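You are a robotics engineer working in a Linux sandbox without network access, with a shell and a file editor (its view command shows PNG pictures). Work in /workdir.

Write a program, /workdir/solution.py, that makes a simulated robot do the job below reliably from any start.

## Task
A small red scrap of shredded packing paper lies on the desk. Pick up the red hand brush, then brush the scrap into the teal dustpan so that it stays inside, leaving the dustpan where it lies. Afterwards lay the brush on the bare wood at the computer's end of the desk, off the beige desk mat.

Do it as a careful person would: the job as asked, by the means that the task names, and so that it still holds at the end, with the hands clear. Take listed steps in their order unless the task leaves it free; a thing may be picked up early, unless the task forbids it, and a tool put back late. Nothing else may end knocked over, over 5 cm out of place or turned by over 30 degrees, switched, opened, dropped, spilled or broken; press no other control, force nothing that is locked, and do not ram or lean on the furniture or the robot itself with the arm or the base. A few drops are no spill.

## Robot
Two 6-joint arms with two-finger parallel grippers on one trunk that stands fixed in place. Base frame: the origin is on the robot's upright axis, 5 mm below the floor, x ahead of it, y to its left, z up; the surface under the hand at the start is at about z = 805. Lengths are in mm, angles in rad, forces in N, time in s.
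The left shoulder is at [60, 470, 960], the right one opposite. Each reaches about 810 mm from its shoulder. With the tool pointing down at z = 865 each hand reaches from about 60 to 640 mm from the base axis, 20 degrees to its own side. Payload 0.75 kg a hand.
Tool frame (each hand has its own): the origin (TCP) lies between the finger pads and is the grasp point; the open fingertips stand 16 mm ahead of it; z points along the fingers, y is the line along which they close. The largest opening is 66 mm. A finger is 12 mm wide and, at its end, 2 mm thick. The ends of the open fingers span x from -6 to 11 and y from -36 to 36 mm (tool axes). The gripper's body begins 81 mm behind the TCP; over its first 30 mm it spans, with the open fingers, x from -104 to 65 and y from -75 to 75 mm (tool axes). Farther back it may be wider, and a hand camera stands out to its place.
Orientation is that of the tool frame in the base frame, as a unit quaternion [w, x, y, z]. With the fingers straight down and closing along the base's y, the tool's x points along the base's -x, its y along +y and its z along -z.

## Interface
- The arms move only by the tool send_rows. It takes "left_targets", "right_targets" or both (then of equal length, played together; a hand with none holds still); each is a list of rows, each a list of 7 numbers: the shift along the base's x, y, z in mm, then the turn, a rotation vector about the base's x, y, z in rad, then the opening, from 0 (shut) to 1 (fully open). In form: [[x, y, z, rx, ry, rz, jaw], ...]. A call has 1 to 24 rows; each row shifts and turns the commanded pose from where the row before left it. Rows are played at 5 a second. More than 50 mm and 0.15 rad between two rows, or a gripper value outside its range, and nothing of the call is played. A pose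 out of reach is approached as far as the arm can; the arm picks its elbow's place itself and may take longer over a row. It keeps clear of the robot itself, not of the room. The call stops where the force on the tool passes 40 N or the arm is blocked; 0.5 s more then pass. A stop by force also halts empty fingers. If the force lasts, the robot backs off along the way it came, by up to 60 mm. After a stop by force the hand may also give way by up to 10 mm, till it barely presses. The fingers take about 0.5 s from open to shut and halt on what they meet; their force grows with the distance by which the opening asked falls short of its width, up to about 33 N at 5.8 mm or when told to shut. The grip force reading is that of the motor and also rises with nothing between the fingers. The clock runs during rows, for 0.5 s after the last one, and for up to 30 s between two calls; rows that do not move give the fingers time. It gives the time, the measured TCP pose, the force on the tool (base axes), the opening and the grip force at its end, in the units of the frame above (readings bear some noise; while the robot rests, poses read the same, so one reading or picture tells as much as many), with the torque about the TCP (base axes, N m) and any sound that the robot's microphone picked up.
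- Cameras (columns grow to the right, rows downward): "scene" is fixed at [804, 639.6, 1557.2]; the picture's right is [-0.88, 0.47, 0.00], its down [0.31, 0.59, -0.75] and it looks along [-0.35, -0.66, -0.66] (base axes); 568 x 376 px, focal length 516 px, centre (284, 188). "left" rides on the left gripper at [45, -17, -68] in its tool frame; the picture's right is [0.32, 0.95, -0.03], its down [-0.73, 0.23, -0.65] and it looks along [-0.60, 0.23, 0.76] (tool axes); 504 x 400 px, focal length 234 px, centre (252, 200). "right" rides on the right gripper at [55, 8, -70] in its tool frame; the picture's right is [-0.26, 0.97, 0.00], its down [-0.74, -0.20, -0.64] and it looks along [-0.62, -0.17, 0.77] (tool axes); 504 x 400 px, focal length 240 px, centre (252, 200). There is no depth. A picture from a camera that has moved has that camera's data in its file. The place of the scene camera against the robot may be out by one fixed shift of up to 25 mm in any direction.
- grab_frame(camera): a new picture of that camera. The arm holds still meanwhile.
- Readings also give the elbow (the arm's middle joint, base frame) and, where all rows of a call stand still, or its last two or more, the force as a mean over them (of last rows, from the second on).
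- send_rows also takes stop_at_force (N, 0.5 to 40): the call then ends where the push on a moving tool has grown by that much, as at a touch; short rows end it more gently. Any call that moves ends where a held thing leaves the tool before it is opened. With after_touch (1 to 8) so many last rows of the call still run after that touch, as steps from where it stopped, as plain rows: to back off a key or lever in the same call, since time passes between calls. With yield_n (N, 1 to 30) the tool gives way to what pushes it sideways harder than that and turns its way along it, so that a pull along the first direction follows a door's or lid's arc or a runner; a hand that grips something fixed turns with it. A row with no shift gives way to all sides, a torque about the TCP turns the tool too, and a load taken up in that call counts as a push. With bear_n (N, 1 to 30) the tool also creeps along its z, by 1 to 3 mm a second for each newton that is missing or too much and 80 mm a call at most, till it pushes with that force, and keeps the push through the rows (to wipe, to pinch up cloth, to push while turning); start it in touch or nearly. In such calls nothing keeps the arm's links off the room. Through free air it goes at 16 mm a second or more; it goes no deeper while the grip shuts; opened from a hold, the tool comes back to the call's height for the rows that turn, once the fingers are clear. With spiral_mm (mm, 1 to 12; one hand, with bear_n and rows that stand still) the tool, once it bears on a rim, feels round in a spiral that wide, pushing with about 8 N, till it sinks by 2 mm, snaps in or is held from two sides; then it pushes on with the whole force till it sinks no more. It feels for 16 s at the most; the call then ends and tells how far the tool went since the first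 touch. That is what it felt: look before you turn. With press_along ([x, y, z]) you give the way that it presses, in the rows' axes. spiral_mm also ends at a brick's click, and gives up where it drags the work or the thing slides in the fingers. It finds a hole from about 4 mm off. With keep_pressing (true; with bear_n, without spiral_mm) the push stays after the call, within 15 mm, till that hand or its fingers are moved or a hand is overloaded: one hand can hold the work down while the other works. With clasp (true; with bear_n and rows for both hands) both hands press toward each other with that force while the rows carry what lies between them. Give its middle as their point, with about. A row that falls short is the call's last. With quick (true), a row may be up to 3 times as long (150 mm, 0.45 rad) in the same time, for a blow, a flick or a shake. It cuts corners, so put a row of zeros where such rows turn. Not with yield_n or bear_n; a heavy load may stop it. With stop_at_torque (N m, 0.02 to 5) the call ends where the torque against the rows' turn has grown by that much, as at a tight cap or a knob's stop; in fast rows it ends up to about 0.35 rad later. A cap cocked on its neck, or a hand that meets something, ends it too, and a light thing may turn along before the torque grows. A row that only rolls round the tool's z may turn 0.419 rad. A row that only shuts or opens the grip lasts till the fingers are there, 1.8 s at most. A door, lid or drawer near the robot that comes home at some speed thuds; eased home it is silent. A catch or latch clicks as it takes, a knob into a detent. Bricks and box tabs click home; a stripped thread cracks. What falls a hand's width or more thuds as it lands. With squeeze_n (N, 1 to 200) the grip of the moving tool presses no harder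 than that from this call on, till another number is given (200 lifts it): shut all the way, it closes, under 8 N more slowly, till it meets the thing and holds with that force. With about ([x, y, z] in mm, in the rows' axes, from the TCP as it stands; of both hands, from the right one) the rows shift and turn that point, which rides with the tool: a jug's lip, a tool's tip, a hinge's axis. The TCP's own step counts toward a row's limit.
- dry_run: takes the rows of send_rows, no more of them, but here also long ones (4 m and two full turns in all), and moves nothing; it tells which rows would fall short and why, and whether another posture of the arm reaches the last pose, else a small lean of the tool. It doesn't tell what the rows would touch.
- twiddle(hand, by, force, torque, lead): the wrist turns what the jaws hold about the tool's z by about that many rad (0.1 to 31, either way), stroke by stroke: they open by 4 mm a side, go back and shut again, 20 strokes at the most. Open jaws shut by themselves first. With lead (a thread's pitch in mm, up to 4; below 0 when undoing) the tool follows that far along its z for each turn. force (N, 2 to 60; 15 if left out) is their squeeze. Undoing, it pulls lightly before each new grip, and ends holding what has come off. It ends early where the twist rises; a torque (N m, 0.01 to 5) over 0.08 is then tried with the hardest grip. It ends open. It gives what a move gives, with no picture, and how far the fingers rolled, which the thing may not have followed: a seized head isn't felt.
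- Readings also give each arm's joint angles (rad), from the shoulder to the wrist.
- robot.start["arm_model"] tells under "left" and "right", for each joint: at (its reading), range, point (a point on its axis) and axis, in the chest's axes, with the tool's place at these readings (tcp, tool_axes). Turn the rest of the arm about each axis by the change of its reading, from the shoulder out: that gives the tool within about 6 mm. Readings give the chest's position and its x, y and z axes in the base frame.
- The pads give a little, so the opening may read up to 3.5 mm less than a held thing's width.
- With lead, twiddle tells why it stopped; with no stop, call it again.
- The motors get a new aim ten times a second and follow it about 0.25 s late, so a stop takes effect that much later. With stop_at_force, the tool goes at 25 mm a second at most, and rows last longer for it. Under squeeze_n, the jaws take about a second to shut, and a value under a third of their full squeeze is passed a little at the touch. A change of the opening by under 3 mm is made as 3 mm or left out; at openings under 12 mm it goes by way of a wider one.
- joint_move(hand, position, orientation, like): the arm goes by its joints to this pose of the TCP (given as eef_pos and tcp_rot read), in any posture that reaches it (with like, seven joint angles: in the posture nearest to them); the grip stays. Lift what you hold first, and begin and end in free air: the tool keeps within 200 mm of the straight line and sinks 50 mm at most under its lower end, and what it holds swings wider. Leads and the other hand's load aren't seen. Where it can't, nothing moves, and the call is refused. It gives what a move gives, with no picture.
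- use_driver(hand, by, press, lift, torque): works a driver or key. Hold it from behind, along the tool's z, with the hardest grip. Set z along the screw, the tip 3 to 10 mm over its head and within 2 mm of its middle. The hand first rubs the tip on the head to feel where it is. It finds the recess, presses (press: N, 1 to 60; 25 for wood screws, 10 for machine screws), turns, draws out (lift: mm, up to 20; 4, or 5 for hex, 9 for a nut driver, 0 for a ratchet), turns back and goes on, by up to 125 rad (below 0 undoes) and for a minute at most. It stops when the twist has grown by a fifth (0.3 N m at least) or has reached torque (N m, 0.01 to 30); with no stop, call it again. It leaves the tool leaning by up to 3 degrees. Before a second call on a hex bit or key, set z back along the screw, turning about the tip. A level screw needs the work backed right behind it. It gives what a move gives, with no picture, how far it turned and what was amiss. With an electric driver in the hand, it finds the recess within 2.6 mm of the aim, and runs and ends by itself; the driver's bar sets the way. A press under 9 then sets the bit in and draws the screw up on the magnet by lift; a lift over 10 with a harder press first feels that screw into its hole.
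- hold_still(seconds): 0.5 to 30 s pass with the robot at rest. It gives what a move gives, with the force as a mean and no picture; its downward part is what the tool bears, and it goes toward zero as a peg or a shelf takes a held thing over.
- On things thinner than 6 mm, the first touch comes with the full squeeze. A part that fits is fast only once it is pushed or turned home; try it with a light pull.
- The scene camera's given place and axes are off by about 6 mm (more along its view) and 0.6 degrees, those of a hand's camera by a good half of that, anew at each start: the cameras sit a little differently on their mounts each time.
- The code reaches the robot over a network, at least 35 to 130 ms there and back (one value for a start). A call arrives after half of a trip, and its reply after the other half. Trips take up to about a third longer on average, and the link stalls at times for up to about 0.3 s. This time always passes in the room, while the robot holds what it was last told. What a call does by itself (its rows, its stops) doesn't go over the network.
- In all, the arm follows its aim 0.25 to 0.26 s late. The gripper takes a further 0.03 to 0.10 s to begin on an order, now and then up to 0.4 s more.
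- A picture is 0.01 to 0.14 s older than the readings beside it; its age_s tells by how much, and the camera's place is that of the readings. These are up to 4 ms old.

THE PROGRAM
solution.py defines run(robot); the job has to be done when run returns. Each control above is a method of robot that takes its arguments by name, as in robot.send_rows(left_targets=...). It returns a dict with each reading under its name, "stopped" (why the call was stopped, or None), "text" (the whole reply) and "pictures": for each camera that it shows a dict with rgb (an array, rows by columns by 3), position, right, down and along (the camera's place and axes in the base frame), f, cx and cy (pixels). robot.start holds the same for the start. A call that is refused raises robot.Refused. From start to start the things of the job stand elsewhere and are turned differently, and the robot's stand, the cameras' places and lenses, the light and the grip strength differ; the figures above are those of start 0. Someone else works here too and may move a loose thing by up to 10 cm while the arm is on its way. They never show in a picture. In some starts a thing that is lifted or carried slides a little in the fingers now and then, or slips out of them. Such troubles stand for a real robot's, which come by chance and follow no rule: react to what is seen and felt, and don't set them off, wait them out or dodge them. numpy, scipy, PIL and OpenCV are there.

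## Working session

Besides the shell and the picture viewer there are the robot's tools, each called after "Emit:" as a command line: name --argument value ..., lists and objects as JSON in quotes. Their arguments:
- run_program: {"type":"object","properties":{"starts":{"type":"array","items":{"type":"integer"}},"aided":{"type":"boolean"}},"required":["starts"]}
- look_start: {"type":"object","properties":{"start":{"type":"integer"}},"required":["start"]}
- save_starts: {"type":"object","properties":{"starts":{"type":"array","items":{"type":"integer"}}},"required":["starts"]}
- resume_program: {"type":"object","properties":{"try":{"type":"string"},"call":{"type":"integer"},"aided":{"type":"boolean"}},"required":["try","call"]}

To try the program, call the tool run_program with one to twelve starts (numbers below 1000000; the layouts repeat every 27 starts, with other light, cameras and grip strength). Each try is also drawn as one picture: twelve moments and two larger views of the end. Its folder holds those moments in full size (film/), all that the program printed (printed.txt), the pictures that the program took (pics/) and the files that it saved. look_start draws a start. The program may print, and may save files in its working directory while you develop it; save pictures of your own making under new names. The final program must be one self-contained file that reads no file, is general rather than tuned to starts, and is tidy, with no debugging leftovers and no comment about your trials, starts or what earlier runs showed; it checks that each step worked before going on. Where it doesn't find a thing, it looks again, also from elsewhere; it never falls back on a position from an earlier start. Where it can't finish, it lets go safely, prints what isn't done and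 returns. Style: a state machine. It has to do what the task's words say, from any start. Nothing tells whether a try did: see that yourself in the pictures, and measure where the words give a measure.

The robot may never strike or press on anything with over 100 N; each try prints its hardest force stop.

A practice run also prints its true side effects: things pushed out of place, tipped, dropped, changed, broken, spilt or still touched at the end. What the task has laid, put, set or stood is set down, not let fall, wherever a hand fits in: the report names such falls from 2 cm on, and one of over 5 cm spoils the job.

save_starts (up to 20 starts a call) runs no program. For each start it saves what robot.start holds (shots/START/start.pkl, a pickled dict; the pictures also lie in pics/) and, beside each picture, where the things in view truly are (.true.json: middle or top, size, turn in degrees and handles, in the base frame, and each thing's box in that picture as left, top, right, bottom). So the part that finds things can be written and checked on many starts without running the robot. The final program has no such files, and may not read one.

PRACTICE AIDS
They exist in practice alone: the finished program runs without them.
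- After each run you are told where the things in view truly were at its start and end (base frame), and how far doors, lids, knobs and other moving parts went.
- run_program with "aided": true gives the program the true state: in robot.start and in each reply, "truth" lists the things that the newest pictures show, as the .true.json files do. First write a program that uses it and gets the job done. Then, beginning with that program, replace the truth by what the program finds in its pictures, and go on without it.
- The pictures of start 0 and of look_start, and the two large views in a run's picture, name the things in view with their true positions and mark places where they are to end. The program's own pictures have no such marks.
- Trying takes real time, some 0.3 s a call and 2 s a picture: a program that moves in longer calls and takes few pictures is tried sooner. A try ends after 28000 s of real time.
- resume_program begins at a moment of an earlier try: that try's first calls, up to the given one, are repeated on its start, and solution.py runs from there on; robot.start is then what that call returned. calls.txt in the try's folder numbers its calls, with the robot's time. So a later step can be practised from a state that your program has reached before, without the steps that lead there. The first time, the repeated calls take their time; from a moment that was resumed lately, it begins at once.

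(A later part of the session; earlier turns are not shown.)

```bash
cd /workdir; cat src/30_world.py
```

```text
# ---------------------------------------------------------------- what is known

def pan_floor(local):
    """The height of the dustpan's ramp and floor at points of its own frame."""
    depth, across = local[..., 0], local[..., 1]
    return np.where(depth < 45, depth * 0.17, 5.0) * ((depth > 0) & (depth < 215) & (np.abs(across) < 122))


def crosses_lip(before, after):
    return (before[..., 0] < 4) & (after[..., 0] > 4) & (np.abs(after[..., 1]) < 122)


def pan_room(local, height):
    """How far points are from the dustpan's walls and handle. Height above them counts double."""
    depth, across, height = (np.asarray(part, np.float32) for part in (local[..., 0], np.abs(local[..., 1]), height))
    room = np.inf
    for first, last, inner, outer, top in ((0, 215, 119, 123, np.clip(0.29 * depth + 1, 2, 48)),
                                           (196, 215, 0, 123, 48), (206, 342, 0, 12, 62)):
        beside = np.sqrt((depth - np.clip(depth, first, last)) ** 2 + (across - np.clip(across, inner, outer)) ** 2)
        room = np.minimum(room, np.maximum(beside, 2 * (height - top)))
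    return room


@dataclass
class Edge:
    """A straight border of the bare wood."""

    inward: np.ndarray
    offset: float

    def room(self, points):
        return points[..., :2] @ self.inward - self.offset


@dataclass
class Scrap:
    place: np.ndarray
    half: np.ndarray    # from its middle to one end
    rim: float = 2.5
    contrast: float = 0.0

    @property
    def plain(self):
        """Whether it was seen whole and beyond doubt."""
        return length(self.half) > 9 and self.contrast > 0.23

    def extent(self, way):
        return np.abs(way @ self.half) + self.rim


class World:
    """A Kalman filter over the errors of arms and cameras and the places of things."""

    SPREADS = {
        "left": [0.02, 0.012, 0.012, 0.04, 0.04, 0.03], "left camera": [3.5] * 3 + [0.006] * 3,
        "right": [0.02, 0.012, 0.012, 0.04, 0.04, 0.03], "right camera": [3.5] * 3 + [0.006] * 3,
        "shake": [0.7] * 3 + [0.002] * 3,       # of a single picture
        "desk": [12],                           # height
        "pan": [30, 30, 10],                    # x, y, heading
        "brush": [30, 30, 10, 1.5],             # x, y, heading, height over the desk
        "grip": [4, 1.5, 3, 1.0, 2.0],          # the TCP in the brush's frame, its skew and lean
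        "rise": [3],                            # of the held brush's tip over the desk
    }
    WOOD_WIDTH = 435    # from the mat to the end of the desk
    OVERHANG = 35       # of the shelf, over the foot of what stands at the back

    def __init__(self, arms):
        self.arms = arms
        ends = np.cumsum([len(spread) for spread in self.SPREADS.values()])
        self.index = {name: slice(end - len(spread), end) for (name, spread), end in zip(self.SPREADS.items(), ends)}
        self.state, self.covariance = np.zeros(ends[-1]), np.zeros((ends[-1], ends[-1]))
        for name in self.SPREADS:
            self.reset(name, 0)
        self.reset("desk", 802)
        self.known = set()
        self.held = False
        self.front = self.mat = self.back = self.flank = self.shelf = self.end = None

    def __getitem__(self, name):
        return self.state[self.index[name]]

    def reset(self, name, value):
        block = self.index[name]
        self.state[block] = value
        self.covariance[block] = self.covariance[:, block] = 0
        self.loosen(name, self.SPREADS[name])

    def loosen(self, name, spread):
        self.covariance[self.index[name], self.index[name]] += np.diag(np.square(spread))

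    @property
    def desk(self):
        return self["desk"][0]

    def tool(self, hand, joints):
        return self.arms[hand].forward(joints + self[hand])

    def camera(self, view):
        tool = self.tool(view.hand, view.joints[view.hand])
        return tool @ view.mount @ nudge(self[view.hand + " camera"] + self["shake"])

    def in_pan(self, points):
        x, y, heading = self["pan"]
        (cosine, sine), ahead, left = direction(heading), points[..., 0] - x, points[..., 1] - y
        return np.stack([cosine * ahead + sine * left, cosine * left - sine * ahead], -1)

    def from_pan(self, local):
        x, y, heading = self["pan"]
        return np.asarray(local) @ direction([heading, heading + 90]) + [x, y]

    def lip(self):
        return self.from_pan([[0, -122], [0, 122]])

    def wood_room(self, points):
        return np.min([edge.room(points) for edge in (self.front, self.mat, self.back, self.end)], 0)

    def box_room(self, points):
        """How far points are from the box at the back, beside which the wood goes on for a way."""
        before, beside = self.back.room(points), self.flank.room(points)
        room = np.where(np.minimum(before, beside) > 0, np.hypot(before, beside), np.maximum(before, beside))
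        return np.minimum(room, before + 70)

    def floor(self, points):
        return np.maximum(pan_floor(self.in_pan(points)), 3.0 * (self.mat.room(points) < 0))

    def plate_room(self, points):
        """How far points, given with their heights over the desk, are from the plate that carries the arms."""
        return np.maximum(points[..., 0] - 180, points[..., 2] + self.desk - 836)

    def skew(self):
        return attitude(self["grip"][3], 0, self["grip"][4])

    def held_brush(self, joints):
        """The pose of the brush that hinges in the left hand with its tip on the desk."""
        tool = self.tool("left", joints)
        axes, lever = tool[:3, :3] @ DOWN, self.skew() @ self["grip"][:3]
        up = axes[2]
        cosine, sine = up[0] * lever[0] + up[2] * lever[2], up[0] * lever[2] - up[2] * lever[0]
        height = tool[2, 3] - self.desk - self["rise"][0] - up[1] * lever[1]
        swing = np.arctan2(sine, cosine) - np.arccos(np.clip(height / np.hypot(sine, cosine), -1, 1))
        rotation = axes @ attitude(0, np.degrees(swing)) @ self.skew()
        return frame(rotation, tool[:3, 3] - rotation @ self["grip"][:3])

    def pose(self, thing, view=None):
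        if thing == "brush" and self.held:
            return self.held_brush(view.joints["left"] if view else self.arms["left"].joints)
        x, y, heading, *height = self[thing]
        return frame(attitude(heading), [x, y, self.desk + sum(height)])

    def relative(self, thing, view):
        return np.linalg.inv(self.camera(view)) @ self.pose(thing, view)

    def measure(self, thing, view):
        """Fit a thing near its expected place. Gives the fit and the estimate that would follow."""
        pose = self.relative(thing, view)
        back = np.linalg.inv(pose)
        slope = np.zeros((6, len(self.state)))
        for k in range(len(self.state)):
            self.state[k] += 1e-4
            slope[:, k] = difference(back @ self.relative(thing, view), np.eye(4)) / 1e-4
            self.state[k] -= 1e-4
        wobble = [0.5, 0.5, 0.5, 0.02, 0.006, 0.004] if thing == "brush" else [0.5] * 3 + [0.002] * 3
        spread = slope @ self.covariance @ slope.T + np.diag(np.square(wobble))
        fit = view.fit(SHAPES[thing], pose, spread)
        gain = self.covariance @ slope.T @ np.linalg.inv(spread)
        learnt = spread - np.linalg.inv(np.linalg.inv(spread) + fit.information)
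        return fit, (self.state + gain @ fit.step, self.covariance - gain @ learnt @ gain.T)

    def guesses(self, thing, view):
        """Places on the desk at which a thing would best cover the patches of its colour."""
        shape, camera = SHAPES[thing], self.camera(view)
        mask, back = view.masks[shape[0][0]], np.linalg.inv(camera)
        worth = np.where(mask, 1.0, np.where(view.masks["dark"], -0.05, -0.7)).astype(np.float32)
        middle = np.vstack([part[1] for part in shape[:2]]).mean(0) * [0.6 if thing == "pan" else 0.8, 0, 0.8]
        _, _, stats, centres = cv2.connectedComponentsWithStats(mask.astype(np.uint8))
        places = view.on_plane(camera, centres, self.desk + middle[2])
        patches = [k for k in np.argsort(-stats[:, 4]) if k and stats[k, 4] > 200 and 200 < length(places[k]) < 850]
        ranked = []
        for k in patches[:2]:
            for heading in range(-180, 180, 15):
                rotation, tries = attitude(heading), []
                for shift in [(x, y, 0) for x in (-70, -35, 0, 35, 70) for y in ((-50, 0, 50) if thing == "pan" else (0,))]:
                    x, y = places[k] - (rotation @ (middle + shift))[:2]
                    cover = view.silhouette(shape, back @ frame(rotation, [x, y, self.desk]))
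                    tries.append((float(np.vdot(worth, cover)), x, y, heading))
                ranked.append(max(tries))
        return [guess[1:] for guess in sorted(ranked, reverse=True)[:6] if guess[0] > 0]

    def search(self, thing, view):
        """Look for a thing all over a picture. Gives the best sure fit, if any, and its estimate."""
        before, block, found = (self.state, self.covariance), self.index[thing], []
        last, guesses = self[thing][:3], self.guesses(thing, view)
        if guesses and thing in self.known:
            guesses += [last + [*70 * direction(way), 0] for way in range(0, 360, 60)] + [last]
        for guess in guesses:
            self.state, self.covariance = before[0].copy(), before[1].copy()
            self.reset(thing, guess if thing == "pan" else [*guess, 1.5])
            self[thing][:3] = self.measure(thing, view)[1][0][block][:3]
            fit, after = self.measure(thing, view)
            move = after[0][block][:3] - last
            near = thing in self.known and length(move[:2]) < 130 and abs(wrap(move[2])) < 35
            pinned = fit.hits >= 55 and np.diag(after[1])[block].max() < 5 ** 2
            if fit.good and fit.agreement > 0.85 and (fit.coverage > 0.4 or near and pinned):
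                found.append((fit, after))
        self.state, self.covariance = before
        return max(found, key=lambda entry: entry[0].hits, default=(None, None))

    def learn(self, view):
        """Take in a picture. Gives the things that it shows."""
        self.reset("shake", 0)
        for hand in self.arms:
            self.loosen(hand, [0.0005] * 6)
        if self.held:
            self.reset("rise", self.floor(self.pose("brush", view)[:2, 3]))
            self.loosen("grip", [0.7, 0.1, 0.4, 0.1, 0.3])
        seen = set()
        for thing in ("brush", "pan"):
            if thing == "pan" and "brush" in self.known:
                view.hide(SHAPES["brush"] + TUFTS, self.relative("brush", view), ("teal", "dark"))
            fit, after = self.measure(thing, view) if thing in self.known else (None, None)
            good = fit is not None and fit.good
            if not (good and fit.agreement > 0.9 and fit.surprise < 4.5 or thing == "brush" and self.held):
                rival, elsewhere = self.search(thing, view)
                if rival and (not good or rival.hits > 1.1 * fit.hits or rival.surprise < fit.surprise - 3):
                    good, after = True, elsewhere
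            if good:
                self.state, self.covariance = after
                seen.add(thing)
        self.known |= seen
        return seen

    def wood_seen(self, view, places):
        """How much like bare wood places of the desk look in a picture, and which of them it shows."""
        back = np.linalg.inv(self.camera(view))
        hidden = np.any([*view.masks.values(), view.silhouette(SHAPES["pan"], self.relative("pan", view))], 0)

        def at(image, points):
            spots = apply(back, np.concatenate([points, np.full(points.shape[:-1] + (1,), self.desk)], -1))
            return view.sample(image, view.project(spots)) * (spots[..., 2] > 50)

        ring = self.from_pan(direction(np.arange(0, 360, 2.0)) * [[[150]], [[170]], [[190]]] + [105, 0])
        warmth, hue = view.red + view.yellow, view.red - view.yellow
        usable = (at(~hidden, ring) > 0.99) & (at(warmth, ring) > 0.2)
        if usable.sum() < 20:
            return np.zeros((2, *places.shape[:-1]))
        wood = np.clip((warmth / np.median(at(warmth, ring)[usable]) - 0.55) / 0.25, 0, 1)
        wood *= np.clip(2 - np.abs(hue - np.median(at(hue, ring)[usable])) / 0.07, 0, 1)
        return at(wood * ~hidden, places), at(~hidden, places) + 0.15 * at(view.masks["dark"], places)

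    def map_desk(self, views):
        """Find the desk's front edge, the mat's edge and the foot of what stands at the back."""
        self.reset("shake", 0)
        middle, ticks = self.from_pan([105, 0]), np.arange(-450, 451, 2.0)
        places = middle + np.stack(np.meshgrid(ticks, ticks), -1)
        wood, shown = np.sum([self.wood_seen(view, places) for view in views], 0)
        wood = np.where(shown > 0.1, np.minimum(1.5 * wood / np.maximum(shown, 0.1), 1), np.nan)

        def best_edge(heading, nearest, farthest, span):
            inward, along = direction([heading, heading + 90])
            offsets = np.arange(-farthest - 8, -nearest + 8, 1.0)
            points = offsets[:, None, None] * inward + np.arange(*span, 3.0)[:, None] * along
            strip = ndimage.correlate1d(View.sample(wood, (points + 450) / 2), np.ones(7) / 7, axis=0)
            support = 3 * np.nansum(strip[8:] - strip[:-8], 1)
            return support.max(), Edge(inward, middle @ inward + offsets[4 + support.argmax()])

        corners = [(best_edge(heading, 100, 420, (-120, 330)), best_edge(heading - 90, 120, 420, (-250, 250)))
                   for heading in np.arange(-15, 15.1, 0.5)]
        front, mat = max(corners, key=lambda corner: corner[0][0] + corner[1][0])
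        ahead = bearing(front[1].inward)
        back = max((best_edge(ahead + 180 + skew, 100, 400, (-170, 70)) for skew in range(-12, 13)),
                   key=lambda edge: edge[0])
        if front[0] < 90 or mat[0] < 70 or back[0] < 40:
            return False
        self.front, self.mat, self.back = front[1], mat[1], back[1]
        foot = np.linalg.solve([self.mat.inward, self.back.inward], [self.mat.offset + 200, self.back.offset])
        self.shelf = Edge(-self.front.inward, -foot @ self.front.inward + self.OVERHANG)
        self.end = Edge(-self.mat.inward, -self.mat.offset - self.WOOD_WIDTH)
        support, flank = best_edge(bearing(self.back.inward) + 90, -130, 100, self.back.room(middle) + [8, 40])
        self.flank = flank if support > 15 else Edge(flank.inward, 1000)
        return True

    def scraps(self, view):
        """The specks of a picture that are redder than all around them, have a scrap's shape and lie on the desk."""
        camera = self.camera(view)
        redness = cv2.GaussianBlur(view.red - 0.5 * np.maximum(view.yellow, 0), (0, 0), 0.9)
        dark_red = redness - 0.3 * cv2.GaussianBlur(np.log(view.rgb[..., 1] + 8), (0, 0), 0.9)
        excess = cv2.morphologyEx(dark_red, cv2.MORPH_TOPHAT, cv2.getStructuringElement(cv2.MORPH_ELLIPSE, (13, 13)))
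        labels, _ = ndimage.label(excess > 0.11, np.ones((3, 3)))
        barred = cv2.dilate(view.silhouette(SHAPES["brush"], self.relative("brush", view)), np.ones((5, 5), np.uint8))
        barred = np.pad(barred[4:-4, 4:-4], 4, constant_values=1)
        found = []
        for label in np.flatnonzero(np.bincount(labels.ravel()) >= 14)[1:]:
            speck = labels == label
            pixels = np.argwhere(speck & (excess > 0.35 * excess[speck].max()))[:, ::-1]
            height = self.desk + 2 + self.floor(view.on_plane(camera, pixels.mean(0), self.desk + 3))
            points = view.on_plane(camera, pixels, height)
            place = points.mean(0)
            on_desk = min(self.front.room(place) - 4, self.box_room(place) + 3, self.mat.room(place) + 120,
                          self.end.room(place) + 10) > 0
            if not on_desk or len(pixels) < 8 or barred[speck].mean() > 0.15:
                continue
            variances, axes = np.linalg.eigh(np.cov(points.T))
            width, size = np.sqrt(12 * np.abs(variances))
            distance = cv2.distanceTransform((~speck).astype(np.uint8), cv2.DIST_L2, 3)
            ring = (distance > 2) & (distance < 5)
            stand_out = np.mean([image[speck].max() - np.percentile(image[ring], 90) for image in (redness, dark_red)])
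            contrast = stand_out / (0.8 - min(np.median(redness[ring]), 0.1))
            if max(14, 1.6 * width) < size < 36 and contrast > 0.2:
                found.append(Scrap(place, axes[:, 1] * size / 2, contrast=contrast))
        return found
```

```bash
cd /workdir; cat src/40_plan.py
```

```text
# ---------------------------------------------------------------- plans

# A stance of the held brush is (x, y, heading, pitch, lean), with x and y those of its tip.
# A style of stroke is (bearing from the heading at its start and at its end, pitch, lean,
# how far the scrap is to lie ahead of the tip, run-up, follow-through, risk). The scrap is
# pushed by the side of the bristles, pushed by their front, or drawn along under them.
STYLES = np.array(
    [(side * first, side * last, pitch, -side * 22, ahead, 24, -10, risk + pitch_risk + max(88 - first, 0) * pitch / 130)
     for side in (1, -1)
     for first, last, risk in ((66, 66, 0.6), (77, 77, 0), (88, 88, 0), (100, 100, 0), (112, 112, 0.5), (112, 88, 0.3),
                               (124, 100, 1.0))
     for pitch, ahead, pitch_risk in ((3.5, -30, 0), (6, -21, 0.1), (10, -16, 0.4), (14, -13, 1.0), (17, -11, 2.5))]
    + [(angle, angle, pitch, 0, 0, 16, -6, risk + pitch_risk)
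       for angle, risk in ((-22, 1.6), (-15, 0.8), (-8, 0.6), (0, 0.5), (8, 0.6), (15, 0.8), (22, 1.6))
       for pitch, pitch_risk in ((12, 0), (18, 0.5))]
    + [(angle, angle, 22, 0, -12, 32, 0, 0.9 + abs(angle - 180) / 25) for angle in (155, 167, 180, 193, 205)])

BRISTLES = np.array([(x, y, 0) for x in (0, -8, -16, -24, -33, -43, -54, -66, -79, -93, -107, -121, -135, -150)
                     for y in (-13, 13)] + [(0, -4, 0), (0, 4, 0)], float)
STOCK = np.array([(x, side * y, z) for x, y, z in ((2, 13, 45), (2, 13, 60), (-20, 16, 45), (-45, 17, 45), (-75, 17, 45))
                  for side in (-1, 1)], float)
SPINE = np.array([(x, 0, z) for x in range(0, -280, -15) for z in (15, 50)], float)
GRIPPER = np.array([(x, y, z) for x, z in ((65, -81), (-104, -111)) for y in (-75, 75)], float)
BULK = np.array([(0, 0, -20, 45), (0, 0, -110, 85), (-115, 0, -115, 60), (0, 0, -200, 60)], float)   # balls round a hand
TILTS = np.arange(-10, 71, 10.0)

# The places, in the dustpan's frame, from one to another of which the scrap is swept.
STATIONS = np.array([(depth, side * across) for depth in (-75, -48, -32, -22, -15, 24, 70, 95, 115, 180, 255, 300, 380)
                     for across in (8, 24, 45, 70, 92, 146, 160, 178) for side in (-1, 1)], float)


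def hazard(room):
    """What little room costs, counted in strokes."""
    return 4 * np.exp(-np.maximum(room, -8) / 4) + np.maximum(-8 - room, 0)


def between(start, end, step):
    """Points from one to another, at most a step apart in each coordinate."""
    return np.linspace(start, end, int(np.max(np.abs(np.subtract(end, start)) / step)) + 2)


def aimed(rotation, mount, spot, height, column=0.0, row=-0.35):
    """Tool poses at a height over a spot that put it at a place in the picture, given in focal lengths."""
    sight = np.stack(np.broadcast_arrays(column, row, 1.0), -1) @ mount[:3, :3].T
    lens, ray = rotation @ mount[:3, 3], (rotation @ sight[..., None])[..., 0]
    return frame(rotation, spot + ray * ((height + lens[..., 2]) / np.minimum(ray[..., 2], -0.1))[..., None] - lens)


def pushed_lie(lie, heading, sideways, distance):
    """The scrap's bearing after a push. It turns to lie along the bristles, unless their side clamps it end on."""
    push = heading + 90 * sideways
    off = wrap(2 * (lie - push)) / 2
    turned = 2 * np.degrees(np.arctan(np.clip(np.tan(np.radians(off / 2)) * np.exp(distance / 17), -1, 1)))
    return push + np.where(sideways & (np.abs(off) < 35), off, turned)


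@dataclass
class Stroke:
    scrap: np.ndarray
    target: np.ndarray
    lie: float      # the bearing in which it leaves the scrap
    style: int
    start: np.ndarray
    end: np.ndarray


class Planner:
    """Finds strokes that lead the scrap into the dustpan, and ways for the brush between them."""

    REACH = 578     # from shoulder to wrist; a straighter arm reads its friction as a collision
    FREE_MAT = 105  # farther onto the mat stands the mouse
    DEPTH = 115     # to which the scrap is swept into the dustpan

    def __init__(self, world):
        self.world = world
        self.failures = []

    def placed(self, place, angles, points):
        """Points of the brush at stances, with their heights over the desk."""
        tip = np.concatenate([place, self.world.floor(place)[..., None]], -1)
        return tip[..., None, :] + points @ np.swapaxes(attitude(*np.moveaxis(angles, -1, 0)), -1, -2)

    def hand_risks(self, place, angles):
        """The risk to the hand at stances, for each tilt that it can take about the hinge."""
        world = self.world
        tcp = self.placed(place, angles, world["grip"][None, :3])
        axes = attitude(angles[..., :1], -TILTS, angles[..., 2:]) @ DOWN
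        corners = tcp[..., None, :] + GRIPPER @ np.swapaxes(axes, -1, -2)
        wrist = tcp + [0, 0, world.desk] - Arm.WRIST * axes[..., 2] - world.arms["left"].shoulder
        rooms = (self.REACH - length(wrist), (length(wrist[..., :2]) - 170) / 2,
                 np.minimum(corners[..., 2] - 40, world.plate_room(corners) - 35).min(-1), world.plate_room(tcp) - 40,
                 world.shelf.room(corners).min(-1))
        return sum(map(hazard, rooms)) + ((TILTS - 20) / 80) ** 2

    def hand(self, stance):
        """The pose of the left tool that gives the brush a stance."""
        risks = self.hand_risks(stance[:2], stance[2:])
        tilt = np.average(TILTS, weights=np.exp((risks.min() - risks) / 0.05))
        rotation = attitude(*stance[2:]) @ self.world.skew().T @ attitude(0, -stance[3] - tilt) @ DOWN
        return raised(frame(rotation, self.placed(stance[:2], stance[2:], self.world["grip"][None, :3])[0]), self.world.desk)

    def risk(self, place, angles):
        """The risk of stances: to strike something, to leave the desk or to be out of reach."""
        world = self.world
        body = self.placed(place, angles, np.vstack([BRISTLES, STOCK]))
        depth, across = np.moveaxis(world.in_pan(place), -1, 0)
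        # The bristles bend only sideways, so end on they would catch the lip and shove the dustpan.
        lip = np.maximum(np.maximum(np.abs(depth) - 8, np.abs(across) - 130),
                         np.abs(wrap(angles[..., 0] - world["pan"][2])) - 42)
        give = 12 * np.sin(np.radians(angles[..., :1])) ** 2 * (np.arange(body.shape[-2]) < len(BRISTLES))
        rooms = (pan_room(world.in_pan(body), body[..., 2] + 3).min(-1) - 4, (world.box_room(body) + give).min(-1), lip,
                 world.front.room(place) - 14, world.end.room(place) - 14, world.plate_room(body).min(-1) - 6,
                 np.maximum(world.mat.room(body) + self.FREE_MAT, 2 * (body[..., 2] - 40)).min(-1))
        return sum(map(hazard, rooms)) + self.hand_risks(place, angles).min(-1)

    def stroke_risk(self, places, angles):
        """The risk of rows of stances, with that of the heel resting on the dustpan and lifting the tip."""
        bristles = self.placed(places, angles, BRISTLES[6:28:4] * [1, 0, 0])
        propped = (self.world.floor(bristles) > bristles[..., 2] + 3).any(-1)
        return self.risk(places, angles).max(0) + 4 * propped.mean(0)

    def scrap_costs(self, start, ends):
        """What straight ways for the scrap cost, the brush aside."""
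        world = self.world
        points, distance = np.linspace(start, ends, 60)[2:], length(ends - start)
        local = world.in_pan(points)
        rooms = (pan_room(local, 0) - 14, world.front.room(points) - 22, world.end.room(points) - 22,
                 world.mat.room(points) - 15, world.box_room(points) - 18)
        slant = wrap(bearing((ends - start).T) - world["pan"][2])
        cost = 1 + distance / 400 + sum(map(hazard, rooms)).max(0) + crosses_lip(local[0], local[-1]) * (slant / 60) ** 2
        return np.where((distance > 18) & (distance < 300), cost, np.inf)

    def strokes(self, scrap, targets):
        """The best strokes to the targets. Gives the target, whether the scrap will lie badly, the cost and the stroke."""
        world = self.world
        distance, course = length(targets - scrap.place), bearing((targets - scrap.place).T)
        headings = wrap(course[:, None] - STYLES[:, 0])
        target, style = np.nonzero((headings > -115) & (headings < 30))
        first, last, pitch, lean, ahead, run_up, through, cost = STYLES[style].T
        heading, way, distance = headings[target, style], direction(course[target]), distance[target]
        angles = np.linspace(np.c_[heading, pitch, lean], np.c_[heading + first - last, pitch, lean], 14)
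        progress = np.linspace(-run_up - scrap.extent(way), distance + through, 14)
        places = scrap.place + way * progress[..., None] - ahead[:, None] * direction(angles[..., 0])
        stances = np.concatenate([places, angles], -1)
        drift = np.tan(np.radians(np.maximum(np.abs(first) - 15, 0) * (np.abs(first) < 45))) * distance
        cost = cost * (0.6 + distance / 250) + (drift / 8) ** 2

        # The lip is a small step. A brush that crosses it tip first rolls the scrap over it. Heel first,
        # the brush has to be low and nearly along the lip, and the scrap has to lead with one end.
        before, after = world.in_pan(scrap.place), world.in_pan(targets[target])
        inward = wrap(heading - world["pan"][2])

        def lie_after(travel):
            lie = pushed_lie(bearing(scrap.half), heading, lean != 0, travel)
            slant = np.sign(inward) * (lie - world["pan"][2] - 90) % 180
            return lie, (np.abs(inward) > 90) & ((slant < 14) | (slant > 128))

        badly = lie_after(np.maximum(-before[0] - scrap.extent(direction(world["pan"][2])), 0))[1]
        heel_first = 0.3 * pitch + np.maximum(np.abs(inward) - 117, 0) / 8 + 6 * badly
        cost += crosses_lip(before, after) * ((np.abs(inward) > 90) * heel_first + 4 * (lean == 0))
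        for place, failure in self.failures:
            if length(place - scrap.place) < 30:
                unlike = length((angles[0] - failure.start[2:]) / [20, 10, 20]) + np.abs(STYLES[failure.style, 0] - first) / 40
                cost += 1.5 * np.exp(-unlike)
        lie, badly = lie_after(distance)
        outcome = 2 * target + (badly & (after[:, 0] < 0) & (np.abs(after[:, 1]) < 110))
        at_ends = cost + self.risk(places[[0, -1]], angles[[0, -1]]).max(0)
        order = np.lexsort((at_ends, outcome))
        promising = order[np.arange(len(order)) - np.searchsorted(outcome[order], outcome[order]) < 12]
        total = np.full(len(cost), np.inf)
        total[promising] = cost[promising] + self.stroke_risk(places[:, promising], angles[:, promising])
        for kind in np.unique(outcome):
            best = np.where(outcome == kind, total, np.inf).argmin()
            stroke = Stroke(scrap.place, targets[kind // 2], lie[best], style[best], *stances[[0, -1], best])
            yield kind // 2, kind % 2, total[best], stroke

    def route(self, scrap):
        """The cheapest chain of strokes that ends in the dustpan, with its cost."""
        nodes, (depth, across) = self.world.from_pan(STATIONS), STATIONS.T
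        goals = (depth > 80) & (depth <= self.DEPTH) & (np.abs(across) < 80)
        shallow = goals * ((self.DEPTH - depth) / 40 + (across / 130) ** 2)
        ways = np.array([self.scrap_costs(start, nodes) + shallow for start in [*nodes, scrap.place]])
        to_go = np.where(goals, 0, np.inf)
        for _ in range(8):
            to_go = np.minimum(to_go, (ways[:-1] + 0.8 + to_go).min(1))
        settled, queue, count = np.zeros((len(nodes), 2), bool), [(0, 0, 0, -1, 0, [])], itertools.count(1)
        while queue:
            _, _, cost, node, badly, chain = heapq.heappop(queue)
            if chain:
                if goals[node]:
                    return cost, chain
                if settled[node, :badly + 1].any():
                    continue
                settled[node, badly] = True
                scrap = Scrap(nodes[node], 12 * direction(chain[-1].lie))
            outlook = np.where(settled[:, 0], np.inf, ways[node] + to_go)
            useful = np.flatnonzero(outlook < outlook.min() + 7)
            for k, badly, risk, stroke in self.strokes(scrap, nodes[useful]) if len(useful) else ():
                total = cost + ways[node, useful[k]] + risk
                heapq.heappush(queue, (total + to_go[useful[k]], next(count), total, useful[k], badly, chain + [stroke]))
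        raise Trouble("no stroke leads into the dustpan")

    def legs(self, stroke, shift):
        """The stances of a stroke whose start is shifted, in legs that are short just past the lip."""
        stances = between(stroke.start + shift, stroke.end, 16)
        before, after = self.world.in_pan(np.array([stroke.scrap, stroke.target]))
        if not crosses_lip(before, after):
            return [stances[:1], stances[1:]]
        depths = self.world.in_pan(stances - stroke.end + np.r_[stroke.target, 0, 0, 0])[:, 0]
        halts = np.flatnonzero((depths > 8) & (depths < 60)) + 1
        return [leg for leg in np.split(stances, [1, *halts]) if len(leg)]

    def withdrawal(self, stroke):
        """The stance after a stroke that frees the scrap and lets the camera see it."""
        back = np.r_[direction(bearing(stroke.scrap - stroke.target)), 0, 0, 0]
        options = [(np.r_[stroke.end[:3], pitch, share * stroke.end[4]] + distance * back, share + (60 - distance) / 30)
                   for distance in (30, 45, 60) for share in (-1.25, 0, 1) for pitch in (stroke.end[3], stroke.end[3] + 8)]
        return min(options, key=lambda option: option[1] + self.risk(option[0][:2], option[0][2:]))[0]

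    def drag_risk(self, place, angles, scrap):
        """The risk of stances on the way from one stroke to the next."""
        world = self.world
        heading, pitch, lean = np.moveaxis(angles, -1, 0)
        bristles = self.placed(place, angles, BRISTLES)
        scrap_room = np.maximum(length(bristles[..., :2] - scrap.place) - 16, 3 * (bristles[..., 2] - 12)).min(-1)
        # Steep bristles hook behind the top of the dustpan's ramp, unless the brush leans toward the lip.
        depth, across = np.moveaxis(world.in_pan(place), -1, 0)
        outward = lean * np.sin(np.radians(world["pan"][2] - heading))
        hooks = (depth > 0) & (depth < 65) & (np.abs(across) < 122) & (pitch > 6) & (outward < 19)
        return (3 * self.risk(place, angles) + hazard(scrap_room / 2) + 3 * hooks + np.abs(pitch) / 200
                + np.maximum(5 - world.mat.room(place), 0) / 20 + np.maximum(80 - world.front.room(place), 0) / 100)

    def transfer(self, start, goal, scrap):
        """Stances that drag the brush from one to another, round the scrap and the dustpan's walls."""
        world = self.world
        corners = np.array([start[:2], goal[:2], world.from_pan([0, 0])]) - goal[:2]
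        xs, ys = (goal[k] + 10 * np.arange(corners[:, k].min() // 10 - 8, corners[:, k].max() // 10 + 10) for k in (0, 1))
        headings = np.arange(goal[2] % 10 - 120, 30, 10)
        places = np.stack(np.meshgrid(xs, ys, indexing="ij"), -1)
        outward = 28 * np.sign(np.sin(np.radians(world["pan"][2] - start[2])))
        layers = [(max(start[3], 4), start[4]), goal[3:], (5, 0), (14, 0), (26, 0), (14, outward), (26, outward)]
        angles = np.array([[(heading, *layer) for layer in layers] for heading in headings])
        cost = np.stack([self.drag_risk(places[:, :, None], fan, scrap) for fan in angles], 2)
        node, last = ((*(np.abs(ticks - value).argmin() for ticks, value in zip((xs, ys, headings), stance)), layer)
                      for layer, stance in enumerate((start, goal)))
        steps = 0.25 * length((np.stack(np.indices((3, 3, 3)), -1) - 1) * [1, 1, 1.5])
        switch = 0.8
        to_go = np.full(cost.shape, np.inf)
        to_go[last] = 0
        for _ in range(300):
            stepped = ndimage.grey_erosion(to_go, structure=-steps[..., None], mode="nearest")
            better = cost + np.minimum(stepped, to_go.min(-1, keepdims=True) + switch)
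            if not (better < np.minimum(to_go, to_go[node])).any():
                break
            to_go = np.minimum(to_go, better)
        padded, path = np.pad(to_go, 1, constant_values=np.inf)[..., 1:], [start]
        while node != last:
            if len(path) > 300:
                raise Trouble("there is no way for the brush")
            x, y, heading, layer = node
            around = padded[x:x + 3, y:y + 3, heading:heading + 3, layer] + steps
            if around.min() < to_go[x, y, heading].min() + switch:
                node = (*np.add(node[:3], np.unravel_index(around.argmin(), around.shape)) - 1, layer)
            else:
                node = (x, y, heading, to_go[x, y, heading].argmin())
            path.append(np.r_[places[node[:2]], angles[node[2:]]])
        return [*ndimage.uniform_filter1d(np.array(path), 3, axis=0, mode="nearest")[1:-1], goal]

    def aside(self, stance, suspects, lens):
        """A stance on open wood in which the brush is well out of the lines from a camera to some places."""
        world = self.world
        ticks = np.arange(-240, 241, 20.0)
        places = stance[:2] + np.stack(np.meshgrid(ticks, ticks), -1).reshape(-1, 1, 2)
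        angles = np.array([(heading, 0, 0) for heading in np.arange(-100, 21, 10.0)])
        spine = self.placed(places, angles, SPINE[:22:4])[..., None, :2]
        sight = np.linspace(suspects, (suspects + lens[:2]) / 2, 4).reshape(-1, 2)
        rooms = (length(spine - sight).min((-2, -1)) - 40, world.front.room(places) - 80, world.end.room(places) - 80,
                 world.back.room(places) - 80, world.mat.room(places) - 30, pan_room(world.in_pan(places), 0) - 30)
        cost = (3 * self.risk(places, angles) + sum(hazard(room / 3) for room in rooms)
                + length(places - stance[:2]) / 300 + np.abs(angles[:, 0] + 80) / 40)
        place, heading = np.unravel_index(cost.argmin(), cost.shape)
        return np.r_[places[place, 0], angles[heading]]

    def resting_place(self):
        """The stance on the bare wood in which the brush is best clear of everything."""
        world = self.world
        ticks = np.arange(-330, 331, 10.0)
        places = world.from_pan([105, 0]) + np.stack(np.meshgrid(ticks, ticks), -1).reshape(-1, 1, 2)
        angles = np.array([(heading, 0, 0) for heading in np.arange(-105, 21, 3.0)])
        body = self.placed(places, angles, np.linspace([0, 0, 0], [-278, 0, 0], 12))
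        local = world.in_pan(body)
        ramp = length(local - np.clip(local, [0, -122], [200, 122]))
        rooms = (np.minimum(pan_room(local, 0), ramp) - 24, world.mat.room(body) - 40, world.front.room(body) - 35,
                 world.end.room(body) - 45, world.back.room(body) - 40)
        cost = sum(hazard(room.min(-1) / 2) for room in rooms) + self.hand_risks(places, angles).min(-1)
        place, heading = np.unravel_index(cost.argmin(), cost.shape)
        return np.r_[places[place, 0], angles[heading]]

    def viewpoints(self, target, mount, stance, left_tools, shunned):
        """Poses of the right tool from which its camera sees a place, the best first.

        The left tool will pass through the given poses and leave the brush in that stance.
        The camera keeps away from the shunned places.
        """
        world = self.world
        now, spot = world.tool("right", world.arms["right"].aim), np.r_[target, world.desk]
        heading, pitch, lean, column, row, height = np.random.default_rng(0).uniform(
            [-100, -35, -35, -0.5, -0.6, 215], [75, 40, 35, 0.5, 0.2, 300], (4000, 6)).T
        tools = np.concatenate([[now], aimed(attitude(heading, pitch, lean) @ DOWN, mount, spot, height, column, row)])
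        cameras, bulk = tools @ mount, apply(tools, BULK[:, :3])
        lenses, radii = cameras[:, :3, 3], BULK[:, 3]
        brush = self.placed(stance[:2], stance[2:], SPINE) + [0, 0, world.desk]
        left = apply(np.array(left_tools), BULK[:, :3])

        def gap(points, balls):
            return (length(points[..., None, :] - balls) - radii).min(-1)

        wanted = np.vstack([spot, apply(world.pose("pan"), SHAPES["pan"][0][1]), brush[1:20:2]])
        points = apply(np.linalg.inv(cameras), wanted)
        x, y = np.moveaxis(points[..., :2] / np.maximum(points[..., 2:], 10), -1, 0)
        rays = points @ mount[:3, :3].T
        by_fingers = mount[:3, 3] + rays * (9 - mount[0, 3]) / np.minimum(rays[..., :1], -1)
        margin = np.min([0.95 - np.abs(x), 0.75 - np.abs(y),
                         np.maximum(by_fingers[..., 2] - 25, 2 * (24 - np.abs(by_fingers[..., 1]))) / 150], 0)
        rise = np.arange(8, 200, 8.0)
        sight = spot + rise[:, None] * ((lenses - spot) / (lenses - spot)[:, 2:])[:, None]
        free = np.min([pan_room(world.in_pan(sight), rise), length(sight[:, :12, None] - brush).min((1, 2))[:, None] - 20 + 0 * rise,
                       gap(sight, left[-1])], (0, 2))
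        passage = np.linspace(bulk[0], bulk, 5)[1:]
        rooms = (self.REACH - 15 - length(bulk[:, -1] - world.arms["right"].shoulder),
                 (world.end.room(bulk) + 45 - radii).min(1), (world.shelf.room(bulk) - radii).min(1),
                 (gap(passage, left[0]) - radii).min((0, 2)) - 20,
                 np.min([gap(bulk, balls) - radii for balls in left], (0, 2)) - 20)
        cost = 5 * sum(map(hazard, rooms)) + hazard(np.maximum(free / 2, -2)) + hazard(np.maximum(60 * margin[:, 0], -4))
        cost += length(lenses - spot) ** 2 / (lenses - spot)[:, 2] / 200 + 3 * (margin[:, 1:] < 0).mean(1)
        cost[1:] += 0.3 + length(bulk[1:] - bulk[0]).max(1) / 400
        for place in shunned:
            cost += 4 * np.exp(-length(lenses - place) / 60)
        return tools[cost.argsort()[:30]]
```

```bash
cd /workdir; cat src/50_job.py
```

```text
# ---------------------------------------------------------------- the job

@dataclass
class Grip:
    place: tuple    # of the TCP in the brush's frame
    tilt: float     # of the tool
    widths: tuple   # between which the opening lies when the grip holds


class Job:
    """The state machine. Each state is a method that returns the next one."""

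    HEAD = Grip((-105, 0, 55), 10, (30, 40))
    HANDLE = Grip((-253, 0, 64), 25, (16, 26))
    ROUND = [(130, 0), (-70, 0), (-40, -170), (-40, 170), (150, -190), (150, 190), (330, -130), (330, 130)]

    def __init__(self, robot):
        self.robot = robot
        self.arms = {hand: Arm(robot, hand) for hand in ("left", "right")}
        self.left = self.arms["left"]
        self.world = World(self.arms)
        self.planner = Planner(self.world)
        self.views = [View(hand, robot.start["pictures"][hand], self.arms) for hand in self.arms]
        self.mounts = {view.hand: view.mount for view in self.views}
        self.scrap = self.stroke = self.planned_for = None
        self.seen = set()   # since the brush last moved
        self.lifted = self.swept = self.laid = False
        self.strokes_left, self.troubles_left = 25, 8
        for view in self.views:
            self.world.learn(view)

    # -- moving

    def tool(self, hand):
        return self.world.tool(hand, self.arms[hand].aim)

    def joint_path(self, hand, poses, speed=35):
        """The joint angles, row by row, that lead a tool through poses, or None where they are out of reach."""
        arm, offset = self.arms[hand], self.world[hand]
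        pose, joints, path = self.tool(hand), arm.aim + offset, []
        for goal in poses:
            for part in between(np.zeros(6), difference(goal, pose), [speed] * 3 + [max(speed / 400, 0.12)] * 3)[1:]:
                joints, miss = arm.inverse(advance(pose, part), joints)
                if miss > 3:
                    return None
                path.append(joints - offset)
            pose = goal
        return path

    def move(self, hand, poses, speed=35):
        path = self.joint_path(hand, poses, speed)
        if not path:
            raise Trouble(f"a pose is out of the {hand} arm's reach")
        self.arms[hand].follow(path, quick=speed > 48)

    def settle(self, pose, speed=20):
        """Bring the left tool closely to a pose."""
        for _ in range(4):
            self.move("left", [pose], speed)
            if length(difference(pose, self.world.tool("left", self.left.joints))[:3]) < 3:
                break

    def lift_to(self, height):
        """Raise the left tool to at least a height over the desk."""
        tool = self.tool("left")
        self.move("left", [raised(tool, max(self.world.desk + height - tool[2, 3], 0))], 20)

    def holds(self, grip):
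        return grip.widths[0] < self.left.width < grip.widths[1]

    def grasp(self, grip):
        """Close the left hand on the standing brush, looking again on the way down."""
        def pose():
            return self.world.pose("brush") @ frame(attitude(0, -grip.tilt) @ DOWN, grip.place)

        for _ in range(4):
            expected = pose()
            self.move("left", [raised(expected, 70)])
            if "brush" not in self.look("left"):
                raise Trouble("the brush is not where it was")
            if length(difference(pose(), expected)[:3]) < 12:
                break
        self.laid = False
        self.settle(pose())
        self.left.set_jaw(0)
        if not self.holds(grip):
            raise Trouble("the fingers missed the brush")

    def release(self):
        if self.world.held:
            self.world.reset("brush", [*self.stance()[:3], 0])
            self.world.held = False
        self.left.set_jaw(1)
        self.world.loosen("brush", [8, 8, 3, 1])
        self.lift_to(135)

    def stance(self):
        pose = self.world.held_brush(self.left.aim) if self.world.held else self.world.pose("brush")
        heading, lean, pitch = Rotation.from_matrix(pose[:3, :3]).as_euler("ZXY", degrees=True)
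        return np.r_[pose[:2, 3], heading, pitch, lean]

    def drag(self, stances, speed=35):
        step = np.array([60, 60, 12, 12, 12]) * max(speed / 48, 1)
        legs = [between(start, end, step)[1:] for start, end in zip([self.stance(), *stances], stances)]
        self.seen.clear()
        self.move("left", [self.planner.hand(stance) for stance in np.vstack(legs)], speed)
        if not self.holds(self.HANDLE):
            raise Trouble("the brush has slipped")

    def travel(self, goal):
        """Drag the brush to a stance while the right hand keeps out of its way."""
        path = self.planner.transfer(self.stance(), goal, self.scrap)
        self.watch(self.scrap.place, path)
        self.drag(path)

    def swing_on_heel(self):
        """Press the handle down, which lifts the tip, and swing the tip off whatever lies under it."""
        now = self.stance()
        heel = now[:2] - 150 * direction(now[2])
        swung = min((np.r_[heel + 150 * direction(now[2] + turn), now[2] + turn, 0, 0] for turn in (22, -22)),
                    key=lambda stance: self.planner.risk(stance[:2], stance[2:]))
        self.drag([np.r_[now[:3], -2.5, 0], np.r_[swung[:3], -2.5, 0], np.r_[swung[:3], 5, 0]], 15)

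    def stand_brush(self, stance):
        """Ease the brush down onto all its bristles and let go."""
        self.drag([np.r_[stance[:3], -1.5, 0]] * 2, 6)
        self.settle(self.planner.hand(np.r_[stance[:3], 0, 0]), 6)
        self.release()

    # -- looking

    def look(self, hand):
        """Take a picture and learn from it. Gives the things that it shows."""
        self.views.append(View(hand, self.robot.grab_frame(camera=hand)["pictures"][hand], self.arms))
        del self.views[6:-10]
        shown = self.world.learn(self.views[-1])
        self.seen |= shown
        return shown

    def look_at(self, hand, place, heading, height=235):
        """Look at a place of the desk, as steeply as the arm's reach allows."""
        rotations = attitude(heading, np.arange(10, -40, -2)) @ DOWN
        poses = aimed(rotations, self.mounts[hand], np.r_[place[:2], self.world.desk], height)
        stretch = length(apply(poses, [[0, 0, -Arm.WRIST]])[:, 0] - self.arms[hand].shoulder)
        self.move(hand, [poses[np.maximum(stretch, Planner.REACH - 25).argmin()]])
        return self.look(hand)

    def locate(self, hand, thing):
        """Look over that hand's side of the desk until a thing has been found."""
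        side = 1 if hand == "left" else -1
        for ahead, aside, heading in ((460, 130, 0), (420, 220, 10), (520, 170, 20), (400, 120, 30)):
            if thing not in self.world.known:
                self.look_at(hand, [ahead, side * aside], -side * heading, 270)
        if thing not in self.world.known:
            raise Trouble(f"the {thing} is not in sight")

    def watch(self, place, stances=(), shunned=()):
        """Bring the right camera to where it sees a place and is out of the way of the brush's next stances.

        Tells whether the camera has moved.
        """
        tools = [self.tool("left"), *map(self.planner.hand, stances)]
        stance = stances[-1] if len(stances) else self.stance()
        for pose in self.planner.viewpoints(place, self.mounts["right"], stance, tools, shunned):
            if np.allclose(pose, self.tool("right")):
                return False
            if self.joint_path("right", [pose]):
                self.move("right", [pose])
                return True
        raise Trouble("the right arm reaches no viewpoint")

    def sighting(self, views):
        """The scrap as these pictures best show it, or None."""
        def doubt(scrap):
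            astray = min(length(scrap.place - self.scrap.place) / 60, 2) if self.scrap else 0
            return 5 * (not scrap.plain) + abs(length(scrap.half) - 12) / 2 - 3 * scrap.contrast + astray

        return min((scrap for view in views for scrap in self.world.scraps(view)), key=doubt, default=None)

    def glances(self, places):
        """Look at one place after another, and from elsewhere when a place comes up again."""
        tried = []
        for place in places:
            if self.watch(place, shunned=[lens for spot, lens in tried if length(spot - place) < 50]) or not tried:
                self.look("right")
                tried.append((place, self.world.camera(self.views[-1])[:3, 3]))
                yield self.views[-len(tried):]

    def confirm(self, thing, middle):
        """Make sure that a picture has shown a thing since the brush last moved."""
        glances = self.glances([apply(self.world.pose(thing), [middle, 0, 0])[:2]] * 4)
        while thing not in self.seen:
            if not next(glances, None):
                raise Trouble(f"the {thing} is not where it should be")

    def spot_scrap(self, places):
        """Look at places until the scrap shows plainly. Gives the best sighting, or None."""
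        scrap = None
        for views in self.glances(places):
            scrap = self.sighting(views)
            if scrap and scrap.plain:
                break
        return scrap

    def search_scrap(self):
        scrap = self.spot_scrap([place for place in self.world.from_pan(self.ROUND) if self.world.wood_room(place) > -30])
        if not scrap:
            raise Trouble("the scrap is not in sight")
        return scrap

    def suspects(self):
        """Where the last stroke may have left the scrap."""
        origin = self.stroke.scrap if self.stroke else self.scrap.place
        return np.array([self.scrap.place, origin, (origin + self.scrap.place) / 2, self.scrap.place])

    def note(self, scrap):
        depth, across = self.world.in_pan(scrap.place)
        self.scrap, self.swept = scrap, scrap.plain and (68 if self.swept else 76) < depth < 205 and abs(across) < 98

    # -- states

    def survey(self):
        """Find the brush, the dustpan, the borders of the bare wood and the scrap."""
        world = self.world
        self.locate("left", "brush")
        self.look_at("left", apply(world.pose("brush"), [-140, 0, 0]), -20)
        self.locate("right", "pan")
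        middle = world.from_pan([105, 0])
        self.look_at("right", middle + [-130, 60], 45)
        self.look_at("right", middle + [90, 60], 20)
        self.look_at("left", apply(world.pose("brush"), [-60, 0, 0]), -85)
        others = [([-180, 30], 60), ([-100, 0], 20), ([130, 40], 35)]
        while not world.map_desk(self.views):
            if not others:
                raise Trouble("the borders of the bare wood are not in sight")
            offset, heading = others.pop()
            self.look_at("right", middle + offset, heading, 270)
        self.note(self.sighting(self.views) or self.search_scrap())
        return self.pick_up

    def pick_up(self):
        """Lift the brush by its head and stand it clear of the dustpan, ready for the working grip."""
        self.grasp(self.HEAD)
        brush, tool = self.world.pose("brush"), self.tool("left")
        shift = -brush[:3, 0] * np.clip(self.world.mat.room(brush[:2, 3]) - 55, 0, 40)
        goal = advance(tool, np.r_[shift, 0, 0, 0])
        self.move("left", [raised(tool, 30), raised(goal, 30)], 15)
        self.lifted = self.holds(self.HEAD)
        if not self.lifted:
            raise Trouble("the brush has slipped")
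        self.settle(goal, 8)
        self.world["brush"][:2] += shift[:2]
        self.release()
        return self.take_handle

    def take_handle(self):
        """Take the brush by the end of its handle and tip it onto its front bristles."""
        self.grasp(self.HANDLE)
        tcp = (np.linalg.inv(self.world.pose("brush")) @ self.world.tool("left", self.left.joints))[:3, 3]
        self.world.reset("grip", [tcp[0], 0, tcp[2], 0, 0])
        self.world.held = True
        self.drag([np.r_[self.stance()[:3], 10, 0]], 15)
        return self.find_scrap

    def find_scrap(self):
        """See where the scrap lies now."""
        scrap = self.spot_scrap(self.suspects())
        if not (scrap and scrap.plain):
            self.look("left")
            scrap = self.sighting(self.views[-1:])
        self.confirm("pan", 120)
        self.confirm("brush", -60)
        if not (scrap and scrap.plain):
            return self.peek
        self.note(scrap)
        return self.decide

    def peek(self):
        """Raise the handle and look under the brush."""
        steep = np.r_[self.stance()[:3], 28, 0]
        if self.planner.risk(steep[:2], steep[2:]) > 3:
            return self.uncover
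        self.watch(self.scrap.place, [steep])
        self.drag([steep], 20)
        scrap = self.spot_scrap([steep[:2] - 25 * direction(steep[2])] * 2 + [self.world.from_pan([170, 0])])
        if not (scrap and scrap.plain):
            return self.uncover
        self.note(scrap)
        return self.decide

    def uncover(self):
        """Take the brush aside. Look along the last stroke, under the brush, and all round the dustpan."""
        aside = self.planner.aside(self.stance(), self.suspects(), self.tool("right")[:3, 3])
        self.travel(np.r_[aside[:3], 8, 0])
        self.swing_on_heel()
        scrap = self.spot_scrap([*self.suspects(), aside[:2], aside[:2]]) or self.search_scrap()
        self.confirm("pan", 120)
        self.note(scrap)
        return self.decide

    def decide(self):
        """Judge the last stroke and the grip."""
        if self.stroke and length(self.scrap.place - self.stroke.target) > 25:
            self.planner.failures.append((self.scrap.place, self.stroke))
        self.stroke = None
        self.world.map_desk(self.views)
        self.strokes_left = max(self.strokes_left - 1, 0)
        if self.swept or not self.strokes_left:
            return self.lay_down
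        if (np.abs(self.world["grip"][:3] - self.HANDLE.place) > [16, 8, 12]).any():
            return self.regrip
        return self.approach

    def approach(self):
        """Plan the next stroke and bring the brush to its start."""
        self.stroke = stroke = self.planner.route(self.scrap)[1][0]
        self.planned_for = self.world.lip()
        path = self.planner.transfer(self.stance(), stroke.start, self.scrap)
        # Upright, the brush does not hide the scrap; on its heel, bent front bristles also spring straight.
        risk = self.planner.risk(stroke.start[:2], stroke.start[2:])
        pauses = [np.r_[stroke.start[:3], pitch, 0] for pitch in (-1, stroke.start[3])]
        path += [pause for pause in pauses if self.planner.risk(pause[:2], pause[2:]) < risk + 1.5][:1]
        self.watch(self.scrap.place, path)
        self.drag(path)
        return self.sweep

    def sweep(self):
        """Look once more, make the stroke if all still lies as planned, and break it off if the dustpan gives way."""
        scrap = self.spot_scrap([self.scrap.place])
        scrap = scrap if scrap and scrap.plain else self.scrap
        self.confirm("brush", -60)
        shift = np.r_[scrap.place - self.scrap.place, 0, 0, 0]
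        if length(shift) > 10 or length(self.world.lip() - self.planned_for).max() > 8:
            self.scrap, self.stroke = scrap, None
            return self.find_scrap
        legs, lip = self.planner.legs(self.stroke, shift), self.world.lip()
        self.watch(self.stroke.target, [self.planner.withdrawal(self.stroke), *np.vstack(legs)])
        self.scrap = Scrap(self.stroke.target, scrap.half)
        self.drag(legs[0])
        for leg in legs[1:]:
            self.drag(leg, 30)
            self.world.loosen("pan", np.array([4, 4, 1]) * (len(legs) > 2))
            self.look("right")
            if length(self.world.lip() - lip).max() > 7:
                self.stroke.end, self.scrap = leg[-1], Scrap(self.stroke.target + (leg[-1] - self.stroke.end)[:2], scrap.half)
                break
        return self.withdraw

    def withdraw(self):
        """Take the brush back off the scrap, unless that is seen to have stayed behind."""
        scrap = self.sighting(self.views[-1:])
        if not scrap and self.world.floor(self.stroke.target):
            scrap = self.spot_scrap([self.stroke.scrap])
        if scrap and scrap.plain and length(scrap.place - self.stroke.target) > 35:
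            self.scrap = scrap
        else:
            self.drag([self.planner.withdrawal(self.stroke)], 20)
        return self.find_scrap

    def regrip(self):
        """Stand the brush, which has slid in the fingers, on open wood."""
        aside = self.planner.aside(self.stance(), self.scrap.place[None], self.tool("right")[:3, 3])
        self.travel(np.r_[aside[:3], 3, 0])
        self.stand_brush(aside)
        return self.take_handle

    def lay_down(self):
        """Stand the brush on the bare wood, once a picture has shown the place to be still clear."""
        rest, lip = self.planner.resting_place(), self.world.lip()
        self.travel(np.r_[rest[:3], 3, 0])
        self.confirm("brush", -60)
        self.confirm("pan", 120)
        if length(self.world.lip() - lip).max() > 12:
            raise Trouble("the dustpan has moved")
        self.stand_brush(rest)
        return self.inspect

    def inspect(self):
        """With the hands clear, see that the brush is on the wood and the scrap in the dustpan."""
        seen = self.look("left")
        self.lift_to(205)
        if "brush" not in seen | self.look("left"):
            raise Trouble("the brush does not stand where it was laid")
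        self.laid = self.world.wood_room(apply(self.world.pose("brush"), SPINE)).min() > 12
        self.note(self.spot_scrap([self.scrap.place] * 3) or self.search_scrap())
        if not (self.laid and (self.swept or not self.strokes_left)):
            raise Trouble("the job does not hold yet")
        return None

    def recover(self):
        """After trouble, go on from what the fingers feel and the cameras show."""
        if self.world.held and self.holds(self.HANDLE):
            self.world.loosen("grip", [6, 1, 4, 1, 2])
            self.lift_to(120)
            return self.find_scrap
        self.let_go()
        if not self.scrap:
            return self.survey
        if "brush" not in self.look("left"):
            self.world.known.discard("brush")
            self.watch(self.world.pose("brush")[:2, 3])
            self.look("right")
            self.move("right", [self.arms["right"].home])
            self.locate("left", "brush")
        self.watch(self.scrap.place, [self.stance()])
        return self.take_handle if self.lifted else self.pick_up

    def let_go(self):
        """Lower whatever is still in the fingers to the desk, open them and lift the hand clear."""
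        if self.left.jaw < 1:
            if self.left.width > 8 and self.world.held:
                self.move("left", [self.planner.hand(np.r_[self.stance()[:3], 0, 0])], 10)
            elif self.left.width > 8:
                self.move("left", [raised(self.tool("left"), self.world.desk + 60 - self.tool("left")[2, 3])], 10)
            self.release()
        self.lift_to(190)

    def after_trouble(self):
        """The state that follows a failed one: recover while there is patience, then wind up."""
        self.troubles_left -= 1
        if self.troubles_left > 0:
            return self.recover
        if self.troubles_left == 0 and self.world.held and self.holds(self.HANDLE):
            return self.lay_down
        return self.let_go if self.troubles_left > -3 else None


def run(robot):
    job = Job(robot)
    state = job.survey
    while state:
        try:
            state = state()
        except (Trouble, robot.Refused) as trouble:
            print(f"Trouble in {state.__name__}: {trouble}")
            state = job.after_trouble()
    if not job.swept:
        print("Not done: the scrap is not in the dustpan.")
    if not job.laid:
        print("Not done: the brush has not been seen to lie on the bare wood.")
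```

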